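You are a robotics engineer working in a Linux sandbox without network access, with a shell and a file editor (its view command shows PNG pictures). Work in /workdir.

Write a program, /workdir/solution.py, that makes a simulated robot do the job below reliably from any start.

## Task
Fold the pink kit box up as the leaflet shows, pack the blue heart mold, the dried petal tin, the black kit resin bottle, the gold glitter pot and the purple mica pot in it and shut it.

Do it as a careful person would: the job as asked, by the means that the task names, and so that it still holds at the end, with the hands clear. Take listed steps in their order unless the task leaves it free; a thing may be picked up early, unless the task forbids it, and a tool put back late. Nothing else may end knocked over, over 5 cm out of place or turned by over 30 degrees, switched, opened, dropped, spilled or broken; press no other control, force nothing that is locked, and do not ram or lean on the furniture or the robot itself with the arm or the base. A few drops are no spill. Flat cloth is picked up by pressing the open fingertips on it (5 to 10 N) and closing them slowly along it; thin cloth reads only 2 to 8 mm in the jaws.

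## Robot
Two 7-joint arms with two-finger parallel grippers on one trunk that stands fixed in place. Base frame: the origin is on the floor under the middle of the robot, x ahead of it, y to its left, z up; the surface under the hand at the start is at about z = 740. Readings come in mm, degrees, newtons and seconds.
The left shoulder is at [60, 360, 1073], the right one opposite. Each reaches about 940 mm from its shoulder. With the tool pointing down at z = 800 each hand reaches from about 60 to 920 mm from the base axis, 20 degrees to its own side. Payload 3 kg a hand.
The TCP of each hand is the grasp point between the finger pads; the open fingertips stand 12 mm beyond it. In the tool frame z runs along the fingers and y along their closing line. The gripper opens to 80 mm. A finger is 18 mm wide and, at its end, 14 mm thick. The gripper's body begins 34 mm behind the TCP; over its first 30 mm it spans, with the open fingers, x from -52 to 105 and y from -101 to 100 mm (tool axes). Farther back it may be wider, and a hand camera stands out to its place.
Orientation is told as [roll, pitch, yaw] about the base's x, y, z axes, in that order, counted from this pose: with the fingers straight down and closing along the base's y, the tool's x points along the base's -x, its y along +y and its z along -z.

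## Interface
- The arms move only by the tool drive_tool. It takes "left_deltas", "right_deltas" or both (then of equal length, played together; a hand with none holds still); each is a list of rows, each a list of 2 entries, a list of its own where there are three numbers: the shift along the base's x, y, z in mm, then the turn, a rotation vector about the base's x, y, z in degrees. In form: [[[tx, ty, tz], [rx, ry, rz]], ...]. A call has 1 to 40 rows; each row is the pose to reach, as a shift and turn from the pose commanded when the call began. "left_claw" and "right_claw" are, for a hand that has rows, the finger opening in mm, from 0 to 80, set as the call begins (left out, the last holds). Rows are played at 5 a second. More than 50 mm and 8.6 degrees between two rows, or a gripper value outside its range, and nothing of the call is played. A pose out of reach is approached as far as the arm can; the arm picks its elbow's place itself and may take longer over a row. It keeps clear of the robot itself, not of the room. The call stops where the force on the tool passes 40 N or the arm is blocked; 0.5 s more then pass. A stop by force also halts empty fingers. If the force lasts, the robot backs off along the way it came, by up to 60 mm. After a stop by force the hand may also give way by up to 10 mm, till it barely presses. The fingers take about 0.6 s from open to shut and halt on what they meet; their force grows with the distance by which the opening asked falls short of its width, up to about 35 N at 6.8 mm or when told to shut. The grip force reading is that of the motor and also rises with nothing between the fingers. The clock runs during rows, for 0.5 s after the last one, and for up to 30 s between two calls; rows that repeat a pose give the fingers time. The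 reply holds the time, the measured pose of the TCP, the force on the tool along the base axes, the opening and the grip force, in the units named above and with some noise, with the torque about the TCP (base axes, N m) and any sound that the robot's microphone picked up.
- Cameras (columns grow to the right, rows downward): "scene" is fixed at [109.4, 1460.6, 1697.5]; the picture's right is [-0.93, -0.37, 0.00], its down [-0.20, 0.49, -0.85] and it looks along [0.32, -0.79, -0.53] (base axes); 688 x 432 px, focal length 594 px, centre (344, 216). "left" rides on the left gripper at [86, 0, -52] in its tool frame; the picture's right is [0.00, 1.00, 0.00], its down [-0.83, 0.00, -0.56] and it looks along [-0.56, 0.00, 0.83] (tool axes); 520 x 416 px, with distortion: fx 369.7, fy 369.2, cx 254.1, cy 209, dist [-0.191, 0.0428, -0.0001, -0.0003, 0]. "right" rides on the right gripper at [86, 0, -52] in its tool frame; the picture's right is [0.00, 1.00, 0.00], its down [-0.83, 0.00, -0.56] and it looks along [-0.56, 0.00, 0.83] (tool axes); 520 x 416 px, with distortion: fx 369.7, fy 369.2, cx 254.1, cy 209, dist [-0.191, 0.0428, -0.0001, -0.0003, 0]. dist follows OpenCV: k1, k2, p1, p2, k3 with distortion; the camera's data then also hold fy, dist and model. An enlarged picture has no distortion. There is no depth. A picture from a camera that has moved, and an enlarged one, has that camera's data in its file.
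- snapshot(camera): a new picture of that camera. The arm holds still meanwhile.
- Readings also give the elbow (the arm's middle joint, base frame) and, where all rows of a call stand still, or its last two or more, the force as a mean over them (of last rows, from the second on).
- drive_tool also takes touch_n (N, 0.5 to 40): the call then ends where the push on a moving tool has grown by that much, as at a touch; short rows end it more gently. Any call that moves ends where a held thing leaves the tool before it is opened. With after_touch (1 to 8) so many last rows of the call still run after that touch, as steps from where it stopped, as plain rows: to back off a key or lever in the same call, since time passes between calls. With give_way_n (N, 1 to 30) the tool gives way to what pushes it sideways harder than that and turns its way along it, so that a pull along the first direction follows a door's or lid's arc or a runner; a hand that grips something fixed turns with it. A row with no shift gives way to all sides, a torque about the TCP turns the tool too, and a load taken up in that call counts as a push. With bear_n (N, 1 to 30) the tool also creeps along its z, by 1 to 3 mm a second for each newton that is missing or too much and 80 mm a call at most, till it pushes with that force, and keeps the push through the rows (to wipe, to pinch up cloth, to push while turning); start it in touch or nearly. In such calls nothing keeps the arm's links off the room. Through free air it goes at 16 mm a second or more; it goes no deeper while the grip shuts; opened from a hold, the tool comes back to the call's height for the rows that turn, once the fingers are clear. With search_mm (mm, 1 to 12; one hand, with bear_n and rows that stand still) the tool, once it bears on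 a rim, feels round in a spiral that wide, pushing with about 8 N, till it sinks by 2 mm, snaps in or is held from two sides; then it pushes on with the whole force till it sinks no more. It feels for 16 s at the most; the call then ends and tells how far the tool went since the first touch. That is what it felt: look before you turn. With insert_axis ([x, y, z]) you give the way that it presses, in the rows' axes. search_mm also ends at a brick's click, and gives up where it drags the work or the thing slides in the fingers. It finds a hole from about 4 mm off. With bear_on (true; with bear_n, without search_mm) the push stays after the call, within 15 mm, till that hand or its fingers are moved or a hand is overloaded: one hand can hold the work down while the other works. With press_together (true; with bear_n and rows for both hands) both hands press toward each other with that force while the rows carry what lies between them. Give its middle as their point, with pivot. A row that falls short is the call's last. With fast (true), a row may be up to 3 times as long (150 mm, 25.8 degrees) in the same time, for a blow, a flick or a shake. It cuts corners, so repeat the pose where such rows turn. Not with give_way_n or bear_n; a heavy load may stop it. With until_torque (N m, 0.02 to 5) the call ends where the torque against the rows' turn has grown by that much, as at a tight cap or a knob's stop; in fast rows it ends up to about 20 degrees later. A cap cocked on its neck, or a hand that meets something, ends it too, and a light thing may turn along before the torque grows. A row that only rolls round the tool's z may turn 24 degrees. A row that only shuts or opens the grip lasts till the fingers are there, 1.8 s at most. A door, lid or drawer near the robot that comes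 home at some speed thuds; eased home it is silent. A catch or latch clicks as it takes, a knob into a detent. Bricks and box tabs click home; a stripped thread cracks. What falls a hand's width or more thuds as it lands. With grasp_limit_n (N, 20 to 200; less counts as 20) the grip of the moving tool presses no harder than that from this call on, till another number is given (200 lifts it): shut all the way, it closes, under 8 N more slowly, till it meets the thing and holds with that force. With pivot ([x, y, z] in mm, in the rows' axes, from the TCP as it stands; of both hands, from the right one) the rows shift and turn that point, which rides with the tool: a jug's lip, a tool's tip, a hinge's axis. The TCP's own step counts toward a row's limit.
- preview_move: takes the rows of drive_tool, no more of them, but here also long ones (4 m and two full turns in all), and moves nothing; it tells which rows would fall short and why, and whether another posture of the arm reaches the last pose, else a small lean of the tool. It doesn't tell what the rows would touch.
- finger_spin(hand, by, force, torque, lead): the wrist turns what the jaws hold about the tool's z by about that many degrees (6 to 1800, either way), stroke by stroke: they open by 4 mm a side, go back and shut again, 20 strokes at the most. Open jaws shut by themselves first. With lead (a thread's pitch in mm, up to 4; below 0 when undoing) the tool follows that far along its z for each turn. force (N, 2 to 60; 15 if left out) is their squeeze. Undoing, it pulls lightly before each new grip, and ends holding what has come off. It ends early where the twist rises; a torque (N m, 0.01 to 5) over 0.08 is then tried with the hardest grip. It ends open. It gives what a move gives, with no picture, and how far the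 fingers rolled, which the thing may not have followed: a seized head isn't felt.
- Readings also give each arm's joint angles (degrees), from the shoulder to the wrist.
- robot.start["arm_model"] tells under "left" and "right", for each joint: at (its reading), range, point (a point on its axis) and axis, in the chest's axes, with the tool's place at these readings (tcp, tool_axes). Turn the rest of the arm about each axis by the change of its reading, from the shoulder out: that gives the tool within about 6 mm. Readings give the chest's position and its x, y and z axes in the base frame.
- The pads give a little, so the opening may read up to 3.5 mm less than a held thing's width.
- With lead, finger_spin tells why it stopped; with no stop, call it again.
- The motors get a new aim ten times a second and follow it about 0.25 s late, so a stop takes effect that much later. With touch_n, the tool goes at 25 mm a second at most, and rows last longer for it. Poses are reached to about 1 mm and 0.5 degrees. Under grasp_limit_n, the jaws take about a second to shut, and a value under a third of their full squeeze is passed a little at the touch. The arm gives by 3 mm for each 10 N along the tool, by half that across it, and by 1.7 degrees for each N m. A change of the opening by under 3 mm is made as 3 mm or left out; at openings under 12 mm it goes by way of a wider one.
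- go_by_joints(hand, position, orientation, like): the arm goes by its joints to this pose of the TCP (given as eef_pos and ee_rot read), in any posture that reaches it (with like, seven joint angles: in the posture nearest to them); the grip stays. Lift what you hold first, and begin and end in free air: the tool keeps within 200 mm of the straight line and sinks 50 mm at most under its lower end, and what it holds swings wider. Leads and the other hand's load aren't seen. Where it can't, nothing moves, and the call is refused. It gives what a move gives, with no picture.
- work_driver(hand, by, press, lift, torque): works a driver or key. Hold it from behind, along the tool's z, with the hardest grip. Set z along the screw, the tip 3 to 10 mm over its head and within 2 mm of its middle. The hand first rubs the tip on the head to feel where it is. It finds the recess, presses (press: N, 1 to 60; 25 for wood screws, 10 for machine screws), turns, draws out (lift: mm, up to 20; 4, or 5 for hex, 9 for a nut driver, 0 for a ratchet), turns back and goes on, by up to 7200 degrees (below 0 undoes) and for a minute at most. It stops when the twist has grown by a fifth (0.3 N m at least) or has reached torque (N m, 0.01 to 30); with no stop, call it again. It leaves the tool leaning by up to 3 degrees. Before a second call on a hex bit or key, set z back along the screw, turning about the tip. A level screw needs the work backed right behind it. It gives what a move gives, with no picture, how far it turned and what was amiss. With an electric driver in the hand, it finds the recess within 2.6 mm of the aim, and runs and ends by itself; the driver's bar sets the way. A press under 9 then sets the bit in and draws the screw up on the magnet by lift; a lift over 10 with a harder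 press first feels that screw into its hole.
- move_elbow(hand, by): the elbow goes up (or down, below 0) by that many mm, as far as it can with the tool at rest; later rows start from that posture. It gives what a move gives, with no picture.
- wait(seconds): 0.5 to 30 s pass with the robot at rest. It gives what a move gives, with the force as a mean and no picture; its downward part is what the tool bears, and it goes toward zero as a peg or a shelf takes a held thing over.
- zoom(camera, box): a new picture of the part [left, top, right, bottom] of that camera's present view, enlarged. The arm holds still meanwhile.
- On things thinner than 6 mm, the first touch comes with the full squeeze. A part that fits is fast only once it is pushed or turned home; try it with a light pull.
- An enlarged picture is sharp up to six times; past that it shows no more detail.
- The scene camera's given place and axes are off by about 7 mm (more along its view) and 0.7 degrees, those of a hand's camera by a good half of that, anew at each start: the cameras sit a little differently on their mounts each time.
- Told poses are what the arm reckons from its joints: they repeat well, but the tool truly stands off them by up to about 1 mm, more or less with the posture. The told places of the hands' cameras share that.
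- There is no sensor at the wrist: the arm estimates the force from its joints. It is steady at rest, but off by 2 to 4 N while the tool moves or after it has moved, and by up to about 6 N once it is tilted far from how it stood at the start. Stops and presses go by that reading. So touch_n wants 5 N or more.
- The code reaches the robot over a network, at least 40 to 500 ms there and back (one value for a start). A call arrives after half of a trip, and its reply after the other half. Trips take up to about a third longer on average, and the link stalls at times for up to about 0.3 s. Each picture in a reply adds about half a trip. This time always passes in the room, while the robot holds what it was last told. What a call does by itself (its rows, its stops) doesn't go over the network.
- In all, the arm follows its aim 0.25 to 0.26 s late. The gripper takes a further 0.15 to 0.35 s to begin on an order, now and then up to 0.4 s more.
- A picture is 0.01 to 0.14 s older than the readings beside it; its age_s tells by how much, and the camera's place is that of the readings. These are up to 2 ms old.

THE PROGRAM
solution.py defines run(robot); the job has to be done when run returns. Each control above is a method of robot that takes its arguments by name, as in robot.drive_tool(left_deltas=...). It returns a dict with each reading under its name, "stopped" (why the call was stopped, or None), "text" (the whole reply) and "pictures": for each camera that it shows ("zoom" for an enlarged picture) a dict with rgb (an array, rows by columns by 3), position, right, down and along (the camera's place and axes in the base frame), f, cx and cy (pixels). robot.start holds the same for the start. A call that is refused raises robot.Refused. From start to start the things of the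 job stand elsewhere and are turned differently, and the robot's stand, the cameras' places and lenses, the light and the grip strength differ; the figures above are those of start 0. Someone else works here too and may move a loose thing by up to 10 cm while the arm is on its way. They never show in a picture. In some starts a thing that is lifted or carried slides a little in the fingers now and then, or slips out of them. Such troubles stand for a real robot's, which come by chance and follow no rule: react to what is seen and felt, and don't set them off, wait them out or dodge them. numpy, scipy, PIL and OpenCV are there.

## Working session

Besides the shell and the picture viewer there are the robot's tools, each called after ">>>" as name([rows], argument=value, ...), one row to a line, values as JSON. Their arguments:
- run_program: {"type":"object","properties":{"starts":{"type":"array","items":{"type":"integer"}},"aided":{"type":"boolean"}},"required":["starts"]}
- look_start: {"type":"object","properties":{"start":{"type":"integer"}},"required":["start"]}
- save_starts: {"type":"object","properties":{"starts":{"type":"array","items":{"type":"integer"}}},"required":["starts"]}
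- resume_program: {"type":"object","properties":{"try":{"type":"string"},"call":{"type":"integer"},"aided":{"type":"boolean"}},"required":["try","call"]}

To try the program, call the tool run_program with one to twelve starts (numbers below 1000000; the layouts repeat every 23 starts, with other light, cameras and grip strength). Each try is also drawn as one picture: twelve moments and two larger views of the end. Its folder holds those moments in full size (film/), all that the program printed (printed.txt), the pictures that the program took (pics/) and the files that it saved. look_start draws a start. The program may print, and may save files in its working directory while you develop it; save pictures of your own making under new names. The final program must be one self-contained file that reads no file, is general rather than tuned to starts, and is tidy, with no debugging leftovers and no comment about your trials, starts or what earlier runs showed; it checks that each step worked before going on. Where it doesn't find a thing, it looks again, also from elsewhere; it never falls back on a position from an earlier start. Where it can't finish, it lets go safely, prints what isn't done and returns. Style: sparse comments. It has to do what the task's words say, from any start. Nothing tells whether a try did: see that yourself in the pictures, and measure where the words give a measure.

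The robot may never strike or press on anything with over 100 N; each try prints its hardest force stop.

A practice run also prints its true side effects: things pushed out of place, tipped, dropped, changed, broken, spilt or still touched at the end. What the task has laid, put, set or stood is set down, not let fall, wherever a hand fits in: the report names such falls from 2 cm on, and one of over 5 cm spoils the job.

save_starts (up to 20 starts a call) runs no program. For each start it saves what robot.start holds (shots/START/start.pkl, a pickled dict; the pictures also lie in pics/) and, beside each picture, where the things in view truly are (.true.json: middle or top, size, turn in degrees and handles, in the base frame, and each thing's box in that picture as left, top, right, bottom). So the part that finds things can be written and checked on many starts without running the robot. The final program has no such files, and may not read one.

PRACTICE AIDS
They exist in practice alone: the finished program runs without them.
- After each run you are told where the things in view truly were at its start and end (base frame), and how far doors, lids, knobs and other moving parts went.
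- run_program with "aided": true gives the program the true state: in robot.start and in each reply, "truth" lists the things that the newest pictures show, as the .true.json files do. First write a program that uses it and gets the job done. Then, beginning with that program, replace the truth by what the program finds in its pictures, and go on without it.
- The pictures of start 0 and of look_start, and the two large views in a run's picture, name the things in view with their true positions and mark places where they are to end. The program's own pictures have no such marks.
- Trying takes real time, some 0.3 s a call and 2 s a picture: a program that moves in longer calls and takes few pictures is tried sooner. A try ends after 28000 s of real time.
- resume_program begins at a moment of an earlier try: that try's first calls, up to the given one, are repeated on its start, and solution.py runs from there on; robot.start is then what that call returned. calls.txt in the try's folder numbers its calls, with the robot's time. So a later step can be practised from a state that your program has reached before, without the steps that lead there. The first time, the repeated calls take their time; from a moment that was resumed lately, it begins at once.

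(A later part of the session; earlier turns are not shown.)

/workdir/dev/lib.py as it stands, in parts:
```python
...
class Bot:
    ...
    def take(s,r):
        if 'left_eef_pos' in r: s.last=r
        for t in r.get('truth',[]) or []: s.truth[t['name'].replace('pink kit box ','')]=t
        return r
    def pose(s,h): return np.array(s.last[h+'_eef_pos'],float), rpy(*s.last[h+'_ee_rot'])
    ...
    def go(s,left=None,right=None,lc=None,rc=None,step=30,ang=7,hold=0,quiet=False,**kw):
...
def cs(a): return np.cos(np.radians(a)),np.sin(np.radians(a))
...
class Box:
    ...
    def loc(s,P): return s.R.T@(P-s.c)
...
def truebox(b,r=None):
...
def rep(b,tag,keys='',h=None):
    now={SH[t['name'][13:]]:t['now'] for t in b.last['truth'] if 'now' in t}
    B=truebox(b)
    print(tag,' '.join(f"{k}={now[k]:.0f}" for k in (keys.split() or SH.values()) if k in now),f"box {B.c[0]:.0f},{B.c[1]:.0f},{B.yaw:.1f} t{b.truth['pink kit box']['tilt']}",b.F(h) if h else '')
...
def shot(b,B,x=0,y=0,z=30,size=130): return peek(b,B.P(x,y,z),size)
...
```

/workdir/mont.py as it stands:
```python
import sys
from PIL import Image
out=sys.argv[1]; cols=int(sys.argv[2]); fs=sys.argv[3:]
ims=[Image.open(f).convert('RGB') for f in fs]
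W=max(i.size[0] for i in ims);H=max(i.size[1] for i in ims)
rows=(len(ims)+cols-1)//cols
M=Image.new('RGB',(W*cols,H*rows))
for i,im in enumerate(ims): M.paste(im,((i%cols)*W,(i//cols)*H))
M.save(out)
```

```bash
cd /workdir; ls; ls dev; wc -l dev/*.py
```

```text
__pycache__
dev
mont.py
pics
runs
shots
solution.py
start0
t1.py
t2.py
t3.py
t4.py
t5.py
t6.py
t7.py
e1.py
e2.py
e2m.py
last.sh
lib.py
mk.sh
mock.py
p1.py
p2.py
steps.py
vis.py
    8 dev/e1.py
   33 dev/e2.py
    3 dev/e2m.py
  172 dev/lib.py
   33 dev/mock.py
   18 dev/p1.py
    9 dev/p2.py
  108 dev/steps.py
   27 dev/vis.py
  411 total
```

```bash
cd /workdir; cat dev/lib.py
```

```text
import numpy as np, cv2, time
from scipy.spatial.transform import Rotation as Rot, Slerp
np.set_printoptions(suppress=True,linewidth=200,precision=1)
R0=np.diag([-1.,1,-1])
def rpy(r,p,y): return Rot.from_euler('xyz',[r,p,y],degrees=True).as_matrix()@R0
def rot(axis,deg):
    a=np.array(axis,float); return Rot.from_rotvec(a/np.linalg.norm(a)*np.radians(deg)).as_matrix()
def rv(R): return np.degrees(Rot.from_matrix(R).as_rotvec())
X,Y,Z=np.eye(3)
def V(*a): return np.array(a,float)
class Abort(Exception): pass
class Bot:
    def __init__(s,robot):
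        s.r=robot; s.last=robot.start; s.cmd={}; s.truth={}
        s.take(robot.start)
        for h in ('left','right'): s.sync(h)
    def take(s,r):
        if 'left_eef_pos' in r: s.last=r
        for t in r.get('truth',[]) or []: s.truth[t['name'].replace('pink kit box ','')]=t
        return r
    def pose(s,h): return np.array(s.last[h+'_eef_pos'],float), rpy(*s.last[h+'_ee_rot'])
    def F(s,h): return np.array(s.last[h+'_wrist_force'],float)
    def sync(s,h): s.cmd[h]=s.pose(h)
    def go(s,left=None,right=None,lc=None,rc=None,step=30,ang=7,hold=0,quiet=False,**kw):
        paths={}
        for h,w in (('left',left),('right',right)):
            if w is not None: paths[h]=[s.cmd[h]]+(w if isinstance(w,list) else [w])
            elif (lc if h=='left' else rc) is not None: paths[h]=[s.cmd[h]]*2
        n=max(len(p) for p in paths.values())
        for h in paths: paths[h]+= [paths[h][-1]]*(n-len(paths[h]))
        rows={h:[] for h in paths}
        for i in range(1,n):
            k=1
            for h,p in paths.items():
                k=max(k,int(np.ceil(np.linalg.norm(p[i][0]-p[i-1][0])/step-1e-6)),int(np.ceil(np.linalg.norm(rv(p[i][1]@p[i-1][1].T))/ang-1e-6)))
            for h,p in paths.items():
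                w=rv(p[i][1]@p[i-1][1].T)
                for j in range(1,k+1):
                    rows[h].append((p[i-1][0]+(p[i][0]-p[i-1][0])*j/k,Rot.from_rotvec(np.radians(w)*j/k).as_matrix()@p[i-1][1]))
        for h in rows: rows[h]+=[rows[h][-1]]*hold
        N=len(next(iter(rows.values())))
        audit(s,rows)
        for a in range(0,N,40):
            args=dict(kw)
            for h in rows:
                p0,Rc=s.cmd[h]
                args[h+'_deltas']=[[list(map(float,p-p0)),list(map(float,rv(R@Rc.T)))] for p,R in rows[h][a:a+40]]
                c=lc if h=='left' else rc
                if c is not None: args[h+'_claw']=float(c)
            r=s.take(s.r.drive_tool(**args))
            for h in rows: s.cmd[h]=rows[h][a:a+40][-1]
            extra=[l for l in r['text'].split('\n') if not l.startswith(('time_s','left_','right_','chest','left joints allow','right joints allow','stops so far')) and 'as much as was asked' not in l]
            if extra: print('   !!',' | '.join(extra))
            if r['stopped'] and 'passed its limit' in r['stopped']: raise Abort()
            off=[h for h in rows if np.linalg.norm(s.pose(h)[0]-s.cmd[h][0])>10 and 'bear_n' not in kw]
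            if 'bear_n' in kw and not r['stopped']:
                for h in rows: s.sync(h)
                continue
            if r['stopped'] or off:
                if off and not r['stopped'] and not quiet: print('   !! off',off,[s.pose(h)[0]-s.cmd[h][0] for h in off])
                for h in rows: s.sync(h)
                break
        return r
    def show(s,tag=''):
        print(tag,' '.join(f"{h[0]}:{s.pose(h)[0]} {np.array(s.last[h+'_ee_rot'])} F{s.F(h)} w{s.last[h+'_width']}" for h in ('left','right')))
    def angles(s):
        return {k:t['now'] for k,t in s.truth.items() if 'now' in t}
def project(c,P):
    d=np.asarray(P,float)-c['position']; z=d@c['along']; x=d@c['right']/z; y=d@c['down']/z
    if 'dist' in c:
        k1,k2,p1,p2,k3=c['dist']; r2=x*x+y*y; s=1+k1*r2+k2*r2*r2+k3*r2**3
        x,y=x*s+2*p1*x*y+p2*(r2+2*x*x),y*s+p1*(r2+2*y*y)+2*p2*x*y
    return np.stack([c['cx']+c['f']*x,c['cy']+c.get('fy',c['f'])*y],-1)
def peek(b,P,size=150):
    if not hasattr(b,'scene'): b.scene=b.r.start['pictures'].get('scene') or b.r.snapshot(camera='scene')['pictures']['scene']
    c=b.scene
    u=project(c,P); h=size*c['f']/np.linalg.norm(P-c['position'])
    return b.take(b.r.zoom(camera='scene',box=[int(max(0,u[0]-h*1.3)),int(max(0,u[1]-h*.82)),int(min(688,u[0]+h*1.3)),int(min(432,u[1]+h*.82))]))
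def tip(P,R): return (P-12*R[:,2],R)
def cs(a): return np.cos(np.radians(a)),np.sin(np.radians(a))
def boxc(b): return V(*b.truth['pink kit box']['centre'])

def preview(b,**poses):
    args={}
    for h,(p,R) in poses.items():
        p0,Rc=b.cmd[h]; args[h+'_deltas']=[[list(map(float,p-p0)),list(map(float,rv(R@Rc.T)))]]
    return b.r.preview_move(**args)['text']

class Box:
    def __init__(s,c,yaw): s.c=V(c[0],c[1],740.); s.yaw=yaw; s.R=rot(Z,yaw)
    def P(s,x,y,z=0): return s.c+s.R@V(x,y,z)
    def loc(s,P): return s.R.T@(P-s.c)
    def H(s,x,y,z,yaw=0,lx=0,ly=0,off=(0,0)):
        """fingertip centre (plus off in tool x,y) at x,y,z; hand top leans toward +x by lx, +y by ly"""
        R=s.R@rot(Y,lx)@rot(X,-ly)@rpy(0,0,yaw)
        return (s.P(x,y,z)-12*R[:,2]-off[0]*R[:,0]-off[1]*R[:,1],R)
PIV={'back wall':(0,86.6),'right side':(91.5,0),'left side':(-91.5,0),'front wall':(0,-86.6)}
def truebox(b,r=None):
    T={t['name'].replace('pink kit box ',''):t for t in (r or b.last)['truth']}
    t=b.truth['pink kit box']; A=[(0,0)];B=[t['centre'][:2]]
    for k,v in PIV.items():
        if k in T: A.append(v);B.append(T[k]['pivot'][:2])
    A=np.array(A,float);B=np.array(B,float); yaw=t['yaw']
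    if len(A)>=4:
        a=A-A.mean(0);c=B-B.mean(0); yaw=(yaw+2*np.degrees(np.arctan2((a[:,0]*c[:,1]-a[:,1]*c[:,0]).sum(),(a*c).sum())))/3
    return Box((B-A@rot(Z,yaw)[:2,:2].T).mean(0),yaw)
SH={'left side':'LS','right side':'RS','left front ear':'LF','right front ear':'RF','left back ear':'LB','right back ear':'RB','front wall':'FW','wall top':'WT','inner wall':'IW','back wall':'BW','lid':'LID','left lid wing':'LW','right lid wing':'RW','lid flap':'FL'}
def rep(b,tag,keys='',h=None):
    now={SH[t['name'][13:]]:t['now'] for t in b.last['truth'] if 'now' in t}
    B=truebox(b)
    print(tag,' '.join(f"{k}={now[k]:.0f}" for k in (keys.split() or SH.values()) if k in now),f"box {B.c[0]:.0f},{B.c[1]:.0f},{B.yaw:.1f} t{b.truth['pink kit box']['tilt']}",b.F(h) if h else '')
def up(b,h,dz): p,R=b.cmd[h]; return (p+V(0,0,dz),R)
def at_z(pose,z): p,R=pose; return (V(p[0],p[1],z),R)
def travel(b,z=850,lc=None,rc=None,**to):
    w={h:[at_z(b.cmd[h],max(z,b.cmd[h][0][2])),at_z(t,max(z,t[0][2])),t] for h,t in to.items()}
    return b.go(lc=lc,rc=rc,step=40,ang=8,hold=1,**w)
def touch(b,h,d=20,n=6): b.go(**{h:up(b,h,-d)},step=3,touch_n=n); return b.pose(h)[0][2]
def press(b,h,n=24):
    touch(b,h)
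    return b.go(**{h:b.cmd[h]},hold=5,bear_n=n,bear_on=True)
def unpress(b,h,dz=40):
    b.go(**{h:up(b,h,dz)},hold=1,quiet=True); b.sync(h)
def shot(b,B,x=0,y=0,z=30,size=130): return peek(b,B.P(x,y,z),size)
SHOULDER={'left':V(60,360,1073),'right':V(60,-360,1073)}
def unit(v): return v/np.linalg.norm(v)
def skeleton(h,pose):
    p,R=pose; z=R[:,2]; S=SHOULDER[h]; A=p-207*z; E=S+V(100,0,300)
    for _ in range(4):
        u=E-A; u=unit(u-z*(u@z)); W=A+88*u
        d=np.linalg.norm(W-S); e=(W-S)/d; n=unit(Z-e*e[2])
        a=min(326.6,(326.6**2-392.8**2+d*d)/(2*d)); E=S+a*e+n*np.sqrt(326.6**2-a*a)
    return A,W,E,d
HB=[((-10,-30,-34),(10,30,12)),((-21,-101,-64),(21,101,-34)),((-27,-101,-113),(27,101,-64)),((-37,-45,-138),(37,90,-100)),((-15,-101,-123),(15,0,-100)),((-52,-17,-81),(-29,17,-46)),((74,-18,-81),(110,18,-47)),((27,-8,-100),(80,8,-65))]
HBc=np.array([(V(*a)+V(*c))/2 for a,c in HB]); HBs=np.array([(V(*c)-V(*a))/2 for a,c in HB])
HP=np.concatenate([np.stack(np.meshgrid(*[np.linspace(a[i],c[i],2+int((c[i]-a[i])/15)) for i in range(3)]),-1).reshape(-1,3) for a,c in HB])
def spheres(h,pose):
    A,W,E,d=skeleton(h,pose); p,R=pose; z=R[:,2]; t=np.linspace(0,1,8)[:,None]
    ax=unit(np.cross(z,W-A))
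    C=np.concatenate([p-z*(140+t*100),A+t*(W-A),W+t*(E-W)*.5,W+(.5+.5*t)*(E-W),[W+35*ax,W-35*ax]])
    return C,np.r_[[46]*8,[50]*8,[62]*8,[62]*8,[55]*2]
def boxdist(pose,Q):
    q=np.abs(((Q-pose[0])@pose[1])[:,None]-HBc)-HBs
    return (np.linalg.norm(np.maximum(q,0),axis=-1)+np.minimum(q.max(-1),0)).min(1)
def clearance(l,r):
    Cl,rl=spheres('left',l); Cr,rr=spheres('right',r)
    return min((np.linalg.norm(Cl[:,None]-Cr,axis=-1)-rl[:,None]-rr).min(),(boxdist(l,Cr)-rr).min(),(boxdist(r,Cl)-rl).min(),boxdist(l,r[0]+HP@r[1].T).min(),boxdist(r,l[0]+HP@l[1].T).min())
def keep(h,pose):
    q=[182.5,250.7,54.4,-62.9,44.2,54.5,103.,97.6,10.7,52.6,61.9,27.5]
    A,W,E,d=skeleton(h,pose); p,R=pose; z=R[:,2]; u=unit(W-A); ax=np.cross(z,u); y=R[:,1]; f=(E-W)/392.8; t=np.linspace(0,1,5)[:,None]
    return np.concatenate([p-z*(q[0]+t*(q[1]-q[0])),W+ax*(q[3]+t*(q[4]-q[3])),p-z*q[6]+y*q[7]*(2*t-1),W+f*(20+t*200)+ax*q[9],A+u*88*t]),np.repeat([q[2],q[5],q[8],q[10],q[11]],5)
def planner(l,r):
    a,ra=keep('left',l); c,rc=keep('right',r)
    return (np.linalg.norm(a[:,None]-c,axis=-1)-ra[:,None]-rc).min()
def audit(b,rows):
    import sys
    N=len(next(iter(rows.values()))); idx=sorted(set(list(range(0,N,2))+[N-1]))
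    c=[(clearance(*[rows[h][i] if h in rows else b.pose(h) for h in ('left','right')]),i) for i in idx]
    d=max(skeleton(h,rows[h][i])[3] for h in rows for i in idx)
    pl=min(planner(*[rows[h][i] if h in rows else b.pose(h) for h in ('left','right')]) for i in idx)
    if min(c)[0]<8 or d>712 or pl<12:
        f=sys._getframe(2); w=[]
        while f and len(w)<3: w.append(f'{f.f_code.co_name}:{f.f_lineno}'); f=f.f_back
        print(f'   ?? clearance {min(c)[0]:.0f} row {min(c)[1]}/{N} planner {pl:.0f} reach {d:.0f}',w)

def run(robot):
    b=Bot(robot)
    try: main(b)
    except Abort: b.show('abort')
def need(b,k,lo):
    if getattr(b.r,'mock',0)==1: return
    now={SH[t['name'][13:]]:t['now'] for t in b.last['truth'] if 'now' in t}
    if now.get(k,999)<lo: raise Abort()
```

```bash
cd /workdir; cat dev/steps.py; cat dev/e1.py; cat dev/mk.sh dev/last.sh
```

```text
OWN={'left':1,'right':-1}; OTHER={'left':'right','right':'left'}
def claw(h,w): return {h[0]+'c':w}
def shifted(pose,d): return (pose[0]+d,pose[1])
def come(b,B,z=850,**to):
    """to: hand=(pose,opening)"""
    w={};c={}
    for h,(t,o) in to.items():
        out=B.R@V(0,25*OWN[h],0); c.update(claw(h,o))
        w[h]=[at_z(b.cmd[h],max(z,b.cmd[h][0][2])),at_z(shifted(t,out),max(z,t[0][2])),at_z(t,t[0][2]+25),t]
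    return b.go(step=45,ang=8,hold=1,**w,**c)
def leave(b,B,*hs,z=850,out=25):
    b.go(**{h:at_z(shifted(b.cmd[h],B.R@V(0,out*OWN[h],0)),z) for h in hs},hold=1,quiet=True)
    for h in hs: b.sync(h)
def press(b,h,n=24):
    touch(b,h)
    return b.go(**{h:b.cmd[h]},hold=5,bear_n=n,bear_on=True,insert_axis=[0,0,-1])
def land(b,h,pose):
    b.go(**{h:shifted(pose,V(0,0,4))},step=4,hold=1)
    try: b.go(**{h:shifted(pose,V(0,0,-5))},step=1,touch_n=5)
    except Abort: b.sync(h)
    return b.pose(h)[0][2]-pose[0][2]+.2
def holder(B,o,y=55): return B.H(0,y*OWN[o],12,0,0,15*OWN[o])
def side(b,s,w):
    B=truebox(b)
    o=OTHER[w]; k=OWN[w]; y=58*k
    H=lambda x,z: B.H(s*x,y,z,-90*k,0,15*k)
    come(b,B,**{o:(shifted(holder(B,o,60),B.R@V(-12*s,0,0)),0),w:(H(165,14),0)})
    z0=land(b,w,H(163,3))+3
    press(b,o)
    B=truebox(b)
    at=lambda pts: [H(91.5+13.3+x,z+z0) for x,z in pts]
    b.go(**{w:at([(47,0)]*4+[(47,2),(46.3,8),(44.3,16),(41,23),(37,29)])},step=4)
    rep(b,'pass1','LS RS',w)
    b.go(**{w:at([(60,22),(60,6)])},step=10,hold=1)
    rep(b,'rest1','LS RS',w)
    b.go(**{w:at([(56,2),(44,2),(44,2),(43,6),(40,13),(33,20),(20,26),(8,30),(-4,32)])},step=4,hold=1)
    rep(b,f'z0 {z0:.1f} 90','LS RS',w)
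    need(b,'LS' if s<0 else 'RS',60)
    b.go(**{w:at([(-25,36),(-45,32),(-56,26),(-61,20),(-61,17)])},step=5,hold=2)
    rep(b,'over','LS RS LF RF LB RB',w)
    b.go(**{w:at([(-55,35),(-35,55),(0,60),(15,60)])},step=12)
    rep(b,'rest','LS RS LF RF LB RB',w)
def slide(b,G,w):
    B=truebox(b); o=OTHER[w]; k=OWN[w]
    H=lambda B,x,z: B.H(x,58*k,z,-90*k,0,15*k)
    b.go(**{w:[shifted(b.cmd[w],B.R@V(-10,0,45)),H(B,-100,80)]},**claw(w,50))
    b.go(**{w:H(B,-100,30)},step=15)
    b.go(**{w:H(B,-91.5,30)},**claw(w,0),step=2,hold=3)
    print(b.last[w+'_width'])
    leave(b,B,o,out=70)
    b.go(**{w:H(G,-91.5,30),o:at_z(holder(G,o,130),860)},step=8,ang=2,hold=1)
    if getattr(b.r,'mock',0)==1: b.r.put(G); b.take(b.r.reply())
    rep(b,'slid','LS',w)
    b.go(**claw(w,40),hold=3); leave(b,G,w)
def ear(b,B,w,s):
    k=OWN[w]
    H=lambda x,y,z=28,o=80: B.H(s*(x+o/2),k*y,z,-90*k,0,15*k)   # x: pad of the inner finger
    come(b,B,**{w:(H(140,120),80)})
    b.go(**{w:[H(95,122),H(72,115),H(58,100),H(54,80),H(56,68)]},step=8,hold=1)
    if w=='left': b.go(**{w:[H(64,52,28,50),H(76,46,28,18)]},**claw(w,18),step=6,hold=3)
    else: b.go(**{w:H(56,64,28,38)},**claw(w,38),step=6,hold=4)
    rep(b,'ear end','LS RS LF RF LB RB',w)
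    b.go(**{w:[H(46,52,28,70),H(46,50,75,70)]},**claw(w,70),step=10,hold=2)
    rep(b,'ear rest','LS RS LF RF LB RB',w)
def ears(b):
    for w in ('left','right'):
        B=truebox(b); o=OTHER[w]; k=OWN[w]
        come(b,B,**{o:(holder(B,o,102),0)}); press(b,o,15)
        for s in (1,-1): ear(b,B,w,s)
        leave(b,B,w,o,out=70)
K='FW WT IW LS RS LF RF'
def front(b,x=-12):
    B=truebox(b); w='right'
    H=lambda y,z,o=0,l=0: B.H(x,y,z,0,0,-l,(0,13.3+o/2))     # outer lower edge of the inner finger
    come(b,B,left=(B.H(18,38,14,-145,4,20),0),right=(H(-205,13),0))
    z0=land(b,w,H(-203,0))
    press(b,'left')
    B=truebox(b)
    b.go(right=[H(y,z+z0) for y,z in ((-191.5,0),(-191.5,0),(-191.5,0),(-191.5,0),(-191.5,2),(-191,10),(-189,20),(-185,30),(-178,38),(-165,42),(-150,40))],step=3,hold=1)
    rep(b,'lift',K,w)
    need(b,'WT',20)
    G=lambda a,l,o=0: B.H(x,-86.5-53*cs(a)[0]-33*cs(l)[1]-o,1.5+53*cs(a)[1]+33*cs(l)[0],0,0,-l)
    b.go(right=[H(-195,45),H(-195,75,0,15)],step=15); rep(b,'rest',K,w)
    b.go(right=[shifted(G(0,25,15),V(0,0,40)),G(0,25,15)],rc=60,step=10,hold=1)
    b.go(right=G(0,25),rc=0,step=3,hold=3); rep(b,f'pinched {b.last["right_width"]}',K,w)
    b.go(right=[G(a,25-a/15) for a in (15,30,45,60,72)],step=5,hold=1); rep(b,'raised',K,w)
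    b.go(right=G(60,25,10),rc=60,hold=3)
    b.go(right=[shifted(G(60,25,25),V(0,0,35)),H(-200,115,0,30)]); rep(b,'rest',K,w)
def roll(b,x=-12):
    B=truebox(b); w='right'
    O=lambda y,z,o,l: B.H(x,y,z,0,0,-l,(0,-o/2))     # pad edge of the outer finger
    b.go(right=[O(-205,70,0,35),O(-165,45,0,35)],rc=0)
    for pts,o in ((((-135,42,35),(-115,50,40),(-100,54,45)),0),(((-88,56,50),),0),(((-88,45,45),),40),(((-88,42,30),),45),(((-88,38,15),),45)):
        b.go(right=[O(y,z,o,l) for y,z,l in pts],rc=o,step=4,ang=3,hold=2)
        rep(b,f'at {pts[-1]}',K,w)
        if o or pts[-1][0]==-88: shot(b,B,0,-80,size=130)
        if pts[-1][2]==30:
            leave(b,B,'left',out=80,z=870); rep(b,'left off',K,w)
    b.go(right=O(-88,22,45,0),step=3,ang=3,hold=1)
    rep(b,'down',K,w)
    b.go(right=B.H(x,-83,22),rc=0,step=3,hold=4)
    rep(b,f'pinch {b.last["right_width"]}',K,w)
    shot(b,B,0,-80,size=130)
    b.go(rc=50,hold=4)
    rep(b,'open',K,w)
    leave(b,B,'right',out=0,z=870)
    rep(b,'free')
    shot(b,B,0,-60,size=130)
def main(b):
    w='left' if truebox(b).yaw<5 else 'right'
    side(b,-1,w)
    slide(b,Box((595,215),-8),w)
    side(b,1,'left')
    B=truebox(b); leave(b,B,'left','right')
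    ears(b)
    front(b); roll(b)
#!/bin/bash
cd /workdir; cat dev/lib.py "$@" > solution.py; python3 -m py_compile solution.py
#!/bin/bash
cd /workdir; d=$(ls -d runs/* | tail -1); [ -n "$1" ] && head -$1 $d/printed.txt; rm -f pics/a.png; python3 mont.py pics/a.png ${2:-2} $(ls $d/pics/*.png | grep -v /000_ | tail -${3:-6})
```

```bash
cd /workdir; ls runs | tail -5; ls runs/030_start5 runs/030_start5/pics; cat runs/030_start5/printed.txt | tail -60; ls pics | head -50; cat dev/mock.py; cat dev/vis.py
```

```text
026_start5
027_start5
028_start5
029_start5
030_start5
runs/030_start5:
calls.txt
film
film.png
pics
printed.txt
solution.py

runs/030_start5/pics:
000_left.json
000_left.png
000_right.json
000_right.png
000_scene.json
000_scene.png
092_zoom.json
092_zoom.png
094_zoom.json
094_zoom.png
096_zoom.json
096_zoom.png
100_zoom.json
100_zoom.png
103_zoom.json
103_zoom.png
106_zoom.json
106_zoom.png
pass1 LS=6 RS=0 box 645,184,-7.2 t0 [-0.3 -0.6 -1.7]
rest1 LS=6 RS=0 box 645,184,-7.2 t0 [-0.2 -0.8 -1.1]
z0 2.8 90 LS=73 RS=0 box 656,180,-10.8 t0 [-4.3  0.2  3.8]
over LS=146 RS=0 LF=-24 RF=1 LB=-24 box 659,181,-13.2 t0 [-8.9 -0.2  9.6]
rest LS=75 RS=0 LF=-9 RF=1 LB=-9 box 659,181,-13.2 t0 [ 0.4 -1.4 -1.5]
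2.4
slid LS=90 box 595,215,-8.0 t0 [-1.1 -1.5 -0.5]
pass1 LS=75 RS=35 box 594,218,-6.9 t0 [ 7.   1.6 -0.6]
rest1 LS=75 RS=12 box 594,218,-7.0 t0 [-0.2 -0.3 -1.3]
z0 2.9 90 LS=75 RS=87 box 593,218,-6.0 t0 [ 3.7 -3.8  6.5]
over LS=75 RS=150 LF=-9 RF=-37 RB=-36 box 589,220,-3.8 t0 [ 7.4 -3.2 11.6]
rest LS=75 RS=79 LF=-9 RF=-18 RB=-18 box 589,220,-3.4 t0 [-0.6 -1.4 -0.5]
ear end LS=75 RS=82 LF=-9 RF=-17 RB=168 box 584,216,-0.9 t0 [ 0.3 -2.  -0.3]
ear rest LS=75 RS=75 LF=-9 RF=-17 RB=92 box 584,216,-0.8 t0 [-0.6 -0.1 -0.7]
ear end LS=81 RS=78 LF=-8 RF=-15 LB=168 box 595,213,-4.9 t0 [-0.6 -1.3 -0.8]
ear rest LS=68 RS=78 LF=-8 RF=-15 LB=91 box 595,213,-4.8 t0 [-0.1 -1.3 -1.7]
   ?? clearance 114 row 2/17 planner 115 reach 713 ['come:182', 'ear:230', 'ears:241']
ear end RS=90 RF=129 LB=91 RB=92 box 592,210,-5.0 t0 [ 1.6 -1.  -0.7]
ear rest LS=68 RS=73 RF=70 LB=91 RB=92 box 592,210,-5.0 t0 [-0.8 -0.9 -0.9]
ear end LS=87 LF=129 LB=91 RB=92 box 593,210,-5.0 t0 [-1.8 -1.9 -0.2]
ear rest LS=70 RS=73 LF=71 LB=91 RB=92 box 593,210,-5.0 t0 [-1.2 -0.9 -1.6]
lift FW=-0 WT=64 IW=15 RS=73 LF=70 RF=70 box 594,213,-5.0 t0 [-0.6 -4.8  3.7]
rest FW=0 WT=30 IW=3 LS=70 RS=73 LF=70 box 594,213,-5.1 t0 [-0.5 -0.9 -1.4]
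pinched 2.4 FW=1 WT=51 IW=12 RS=73 LF=70 RF=70 box 594,213,-5.0 t0 [-2.7 -3.   1.1]
raised FW=68 WT=11 IW=-7 RS=70 LF=80 RF=80 box 594,213,-5.0 t0 [-2.1 -6.2 -1.9]
rest FW=31 WT=25 IW=-0 LS=68 RS=70 RF=70 box 594,213,-5.1 t0 [-2.2 -0.9 -1.2]
at (-100, 54, 45) FW=21 WT=71 IW=53 RS=70 LF=84 RF=84 box 594,213,-5.0 t0 [-0.8 -4.   1.1]
at (-88, 56, 50) FW=33 WT=77 IW=53 RS=70 LF=104 RF=105 box 594,213,-5.0 t0 [-2.3 -5.5  1.1]
at (-88, 45, 45) FW=22 WT=94 IW=51 RS=70 LF=98 RF=98 box 594,213,-5.0 t0 [-0.8 -4.4  0.6]
at (-88, 42, 30) FW=19 WT=97 IW=47 RS=70 LF=94 RF=94 box 594,213,-5.0 t0 [-0.4 -4.1  0.6]
left off FW=10 WT=95 IW=46 LS=68 LF=86 RF=86 box 594,220,-4.7 t0 [-0.8 -2.8  1.9]
at (-88, 38, 15) FW=8 WT=98 IW=47 LS=68 LF=86 RF=86 box 594,221,-4.9 t0 [ 0.2 -3.2  2.1]
down FW=1 WT=113 IW=48 LS=68 LF=90 RF=90 box 594,221,-4.9 t0 [-0.9  0.   4.8]
pinch 0.0 FW=4 WT=117 IW=48 LS=68 LF=94 RF=94 box 593,219,-4.3 t0 [0.9 0.7 2.8]
open FW=0 WT=97 IW=37 LS=68 LF=75 RF=75 box 594,232,-4.3 t0 [ 0.1 -1.3  3. ]
free RS=70 LF=71 RF=70 LB=90 RB=91 FW=11 WT=66 IW=28 BW=-0 box 595,238,-4.7 t0 
b.png
m_scene0.png
m_scene1.png
import sys,pickle,json,numpy as np,runpy,io,contextlib
from scipy.spatial.transform import Rotation as Rot
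G=runpy.run_path('solution.py')
class Mock:
    mock=1
    class Refused(Exception): pass
    def __init__(s,i):
        st=pickle.load(open(f'shots/{i}/start.pkl','rb'))
        s.p={h:(np.array(st[h+'_eef_pos']),G['rpy'](*st[h+'_ee_rot'])) for h in ('left','right')}
        s.T=[t for t in json.load(open(f'shots/{i}/pics/000_scene.true.json'))['things'] if 'now' not in t]
        s.w={'left':80,'right':80}; s.start=s.reply(); s.start['pictures']=st['pictures']
    def put(s,B): s.T[0].update(centre=list(B.c),yaw=B.yaw)
    def reply(s):
        r=dict(stopped=None,text='time_s',truth=s.T,pictures={})
        for h,(p,R) in s.p.items():
            r[h+'_eef_pos']=list(p); r[h+'_ee_rot']=list(Rot.from_matrix(R@G['R0']).as_euler('xyz',degrees=True)); r[h+'_wrist_force']=[0,0,0]; r[h+'_width']=s.w[h]
        return r
    def drive_tool(s,**k):
        stop=None
        for h in s.p:
            if h+'_deltas' in k:
                d=k[h+'_deltas'][-1]; p,R=s.p[h]; p=p+d[0]
                if 'touch_n' in k and p[2]<755: p[2]=755; stop='as much as was asked'
                s.p[h]=(p,Rot.from_rotvec(d[1],degrees=True).as_matrix()@R); s.w[h]=k.get(h+'_claw',s.w[h])
        r=s.reply(); r['stopped']=stop; return r
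    def zoom(s,**k): return s.reply()
    def wait(s,**k): return s.reply()
seen=set()
for i in map(int,sys.argv[1:]):
    o=io.StringIO()
    with contextlib.redirect_stdout(o): G['run'](Mock(i))
    for l in o.getvalue().split('\n'):
        if ('??' in l or 'abort' in l) and l not in seen and len(seen)<25: seen.add(l); print(i,l)
import numpy as np, cv2, json
from PIL import Image
def load(f):
    c=json.load(open(f.replace('.png','.json')))
    for k in ('position','right','down','along'): c[k]=np.array(c[k],float)
    c['rgb']=np.array(Image.open(f).convert('RGB')); return c
def project(c,P):
    d=np.asarray(P,float)-c['position']; z=d@c['along']; x=d@c['right']/z; y=d@c['down']/z
    if 'dist' in c:
        k1,k2,p1,p2,k3=c['dist']; r2=x*x+y*y; s=1+k1*r2+k2*r2*r2+k3*r2**3
        x,y=x*s+2*p1*x*y+p2*(r2+2*x*x),y*s+p1*(r2+2*y*y)+2*p2*x*y
    return np.stack([c['cx']+c['f']*x,c['cy']+c.get('fy',c['f'])*y],-1)
def ortho(c,o,ex,ey,xr,yr,res):
    xs=np.arange(xr[0],xr[1],res); ys=np.arange(yr[1],yr[0],-res)
    P=np.array(o,float)+xs[None,:,None]*np.array(ex,float)+ys[:,None,None]*np.array(ey,float)
    uv=(project(c,P)-0.5).astype(np.float32)
    return cv2.remap(c['rgb'],uv[...,0],uv[...,1],cv2.INTER_CUBIC)
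def grid(im,xr,yr,res,step=10):
    o=im.copy()
    for x in range(int(np.ceil(xr[0]/step))*step,int(xr[1]),step):
        u=int(round((x-xr[0])/res)); cv2.line(o,(u,0),(u,im.shape[0]),(0,0,255) if x%50==0 else (0,120,0),1)
    for y in range(int(np.ceil(yr[0]/step))*step,int(yr[1]),step):
        v=int(round((yr[1]-y)/res)); cv2.line(o,(0,v),(im.shape[1],v),(0,0,255) if y%50==0 else (0,120,0),1)
    o=cv2.addWeighted(o,0.3,im,0.7,0)
    for x in range(int(np.ceil(xr[0]/50))*50,int(xr[1]),50): cv2.putText(o,str(x),(int((x-xr[0])/res),12),0,0.45,(255,255,0),1)
    for y in range(int(np.ceil(yr[0]/50))*50,int(yr[1]),50): cv2.putText(o,str(y),(0,int((yr[1]-y)/res)),0,0.45,(255,255,0),1)
    return o
```

```bash
cd /workdir; bash dev/last.sh "" 2 6
```

```text
(no output)
```

View /workdir/pics/a.png

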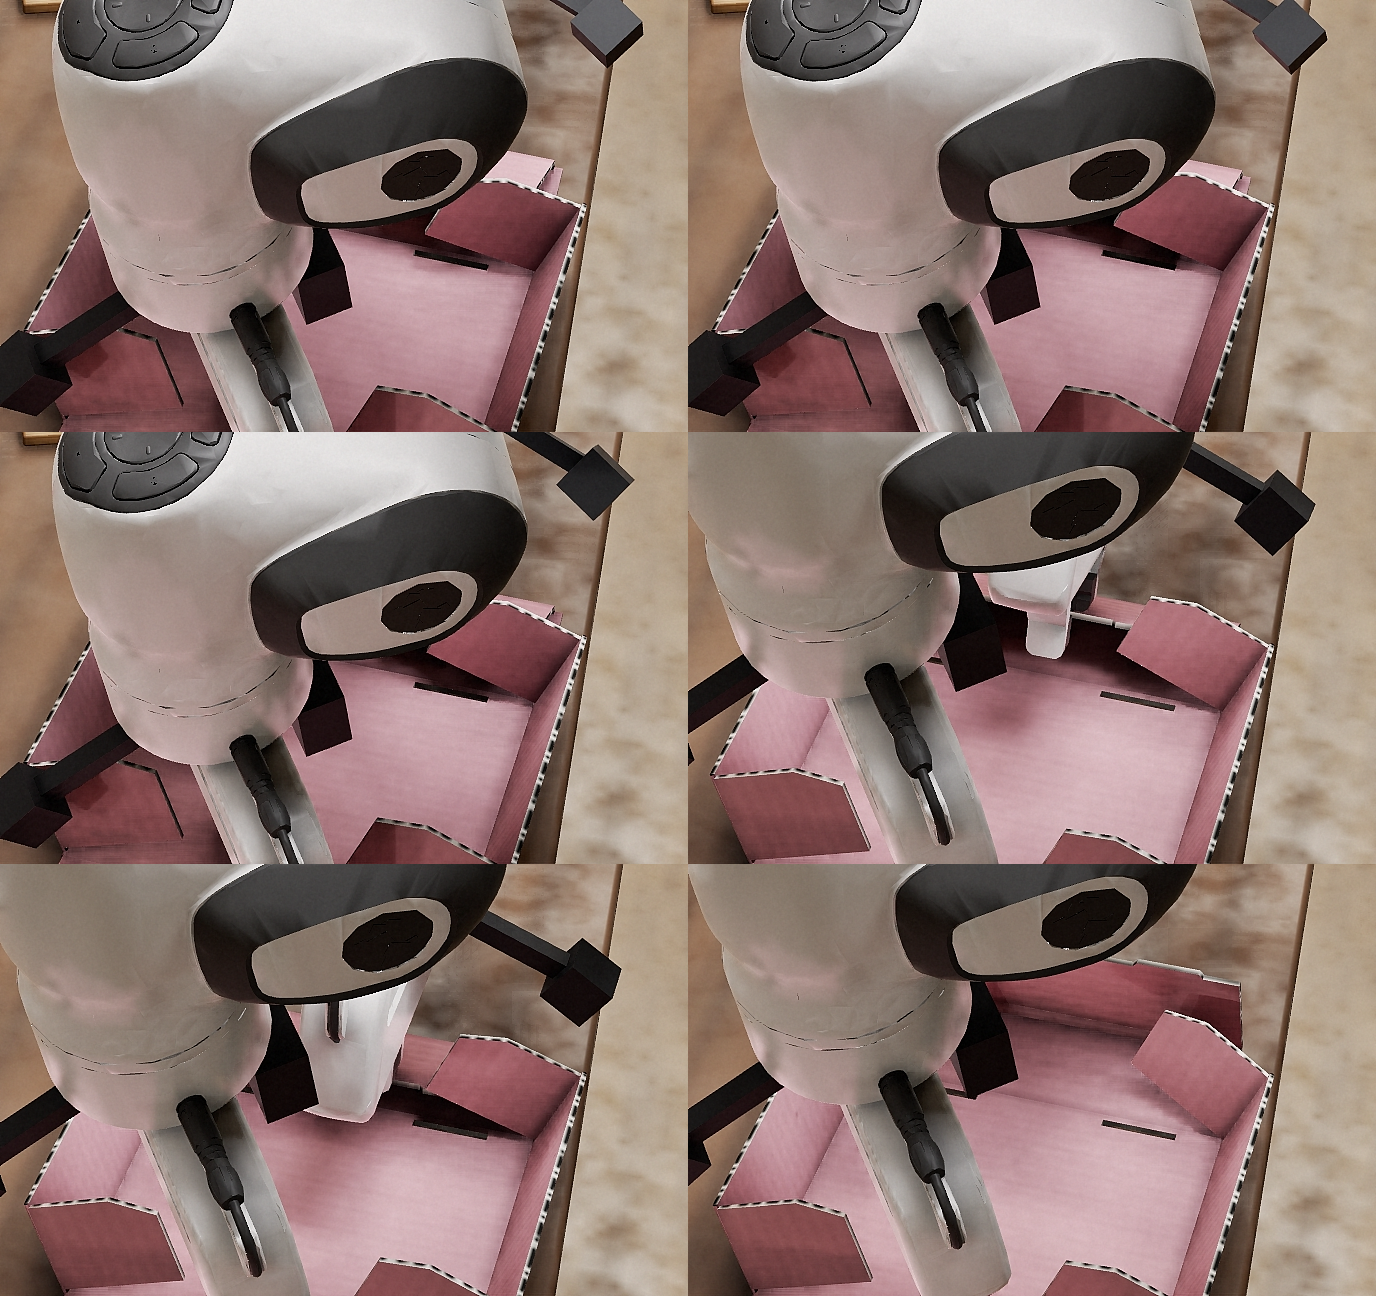

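View /workdir/start0/pics/000_scene.png

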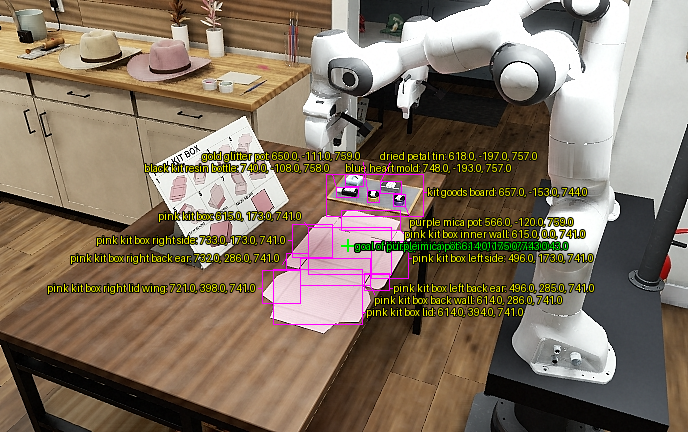

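```bash
cd /workdir
cut -c1-200 runs/030_start5/calls.txt | sed -n 1,50p
```

```text
1 5.0 s drive_tool
2 6.3 s drive_tool
3 8.4 s drive_tool
4 9.9 s drive_tool
5 11.9 s drive_tool
6 15.7 s drive_tool
7 17.6 s drive_tool
8 23.4 s drive_tool
9 27.6 s drive_tool
10 30.3 s drive_tool
11 32.0 s drive_tool
12 33.4 s drive_tool
13 35.6 s drive_tool
14 37.3 s drive_tool
15 40.1 s drive_tool
16 42.1 s drive_tool
17 43.5 s drive_tool
18 47.1 s drive_tool
19 48.3 s drive_tool
20 50.6 s drive_tool
21 52.0 s drive_tool
22 53.9 s drive_tool
23 57.7 s drive_tool
24 59.5 s drive_tool
25 65.4 s drive_tool
26 69.7 s drive_tool
27 72.3 s drive_tool
28 73.9 s drive_tool
29 75.7 s drive_tool
30 77.3 s drive_tool
31 79.1 s drive_tool
32 81.8 s drive_tool
33 86.2 s drive_tool
34 88.9 s drive_tool
35 91.2 s drive_tool
36 94.2 s drive_tool
37 98.7 s drive_tool
38 101.5 s drive_tool
39 103.7 s drive_tool
40 105.3 s drive_tool
41 110.4 s drive_tool
42 111.9 s drive_tool
43 113.7 s drive_tool
44 117.7 s drive_tool
45 122.2 s drive_tool
46 124.4 s drive_tool
47 126.8 s drive_tool
48 129.8 s drive_tool
49 134.2 s drive_tool
50 136.5 s drive_tool
```

```bash
cd /workdir; python3 - <<'E'
s=open('dev/lib.py').read()
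s=s.replace("s.r=robot; s.last=robot.start; s.cmd={}; s.truth={}","s.r=robot; s.last=robot.start; s.cmd={}; s.truth={}; s.n=-1")
s=s.replace("    def take(s,r):\n","    def take(s,r):\n        s.n+=1\n")
s=s.replace("print(tag,' '.join(f\"{k}={now[k]:.0f}\"","print(f'#{b.n}',tag,' '.join(f\"{k}={now[k]:.0f}\"")
open('dev/lib.py','w').write(s)
E
cat > dev/e3.py <<'E'
def main(b):
    B=truebox(b); w='left'; s=1; k=1
    H=lambda x,z: B.H(s*(91.5+13.3+x),58*k,z+2.8,-90*k,0,15*k)
    A=lambda t,r=44: H(r*cs(t)[0]+1.5*cs(t)[1],1.5+r*cs(t)[1]-1.5*cs(t)[0])
    for ts in ((90,105,120,135),(145,),(155,),(165,),(172,),(178,)):
        b.go(left=[A(t) for t in ts],step=5,hold=3)
        rep(b,f'{ts[-1]} {B.loc(b.pose(w)[0]-b.cmd[w][0]+B.c)}','RS RF RB FW BW',w)
        if ts[-1] in (155,178): shot(b,B,70,-30,10,90)
    b.go(left=[A(t) for t in (160,140,120,100)]+[H(5,65)],step=10,hold=2)
    rep(b,'rest','RS RF RB FW BW',w)
E
bash dev/mk.sh dev/steps.py dev/e3.py
```

```text
(no output)
```

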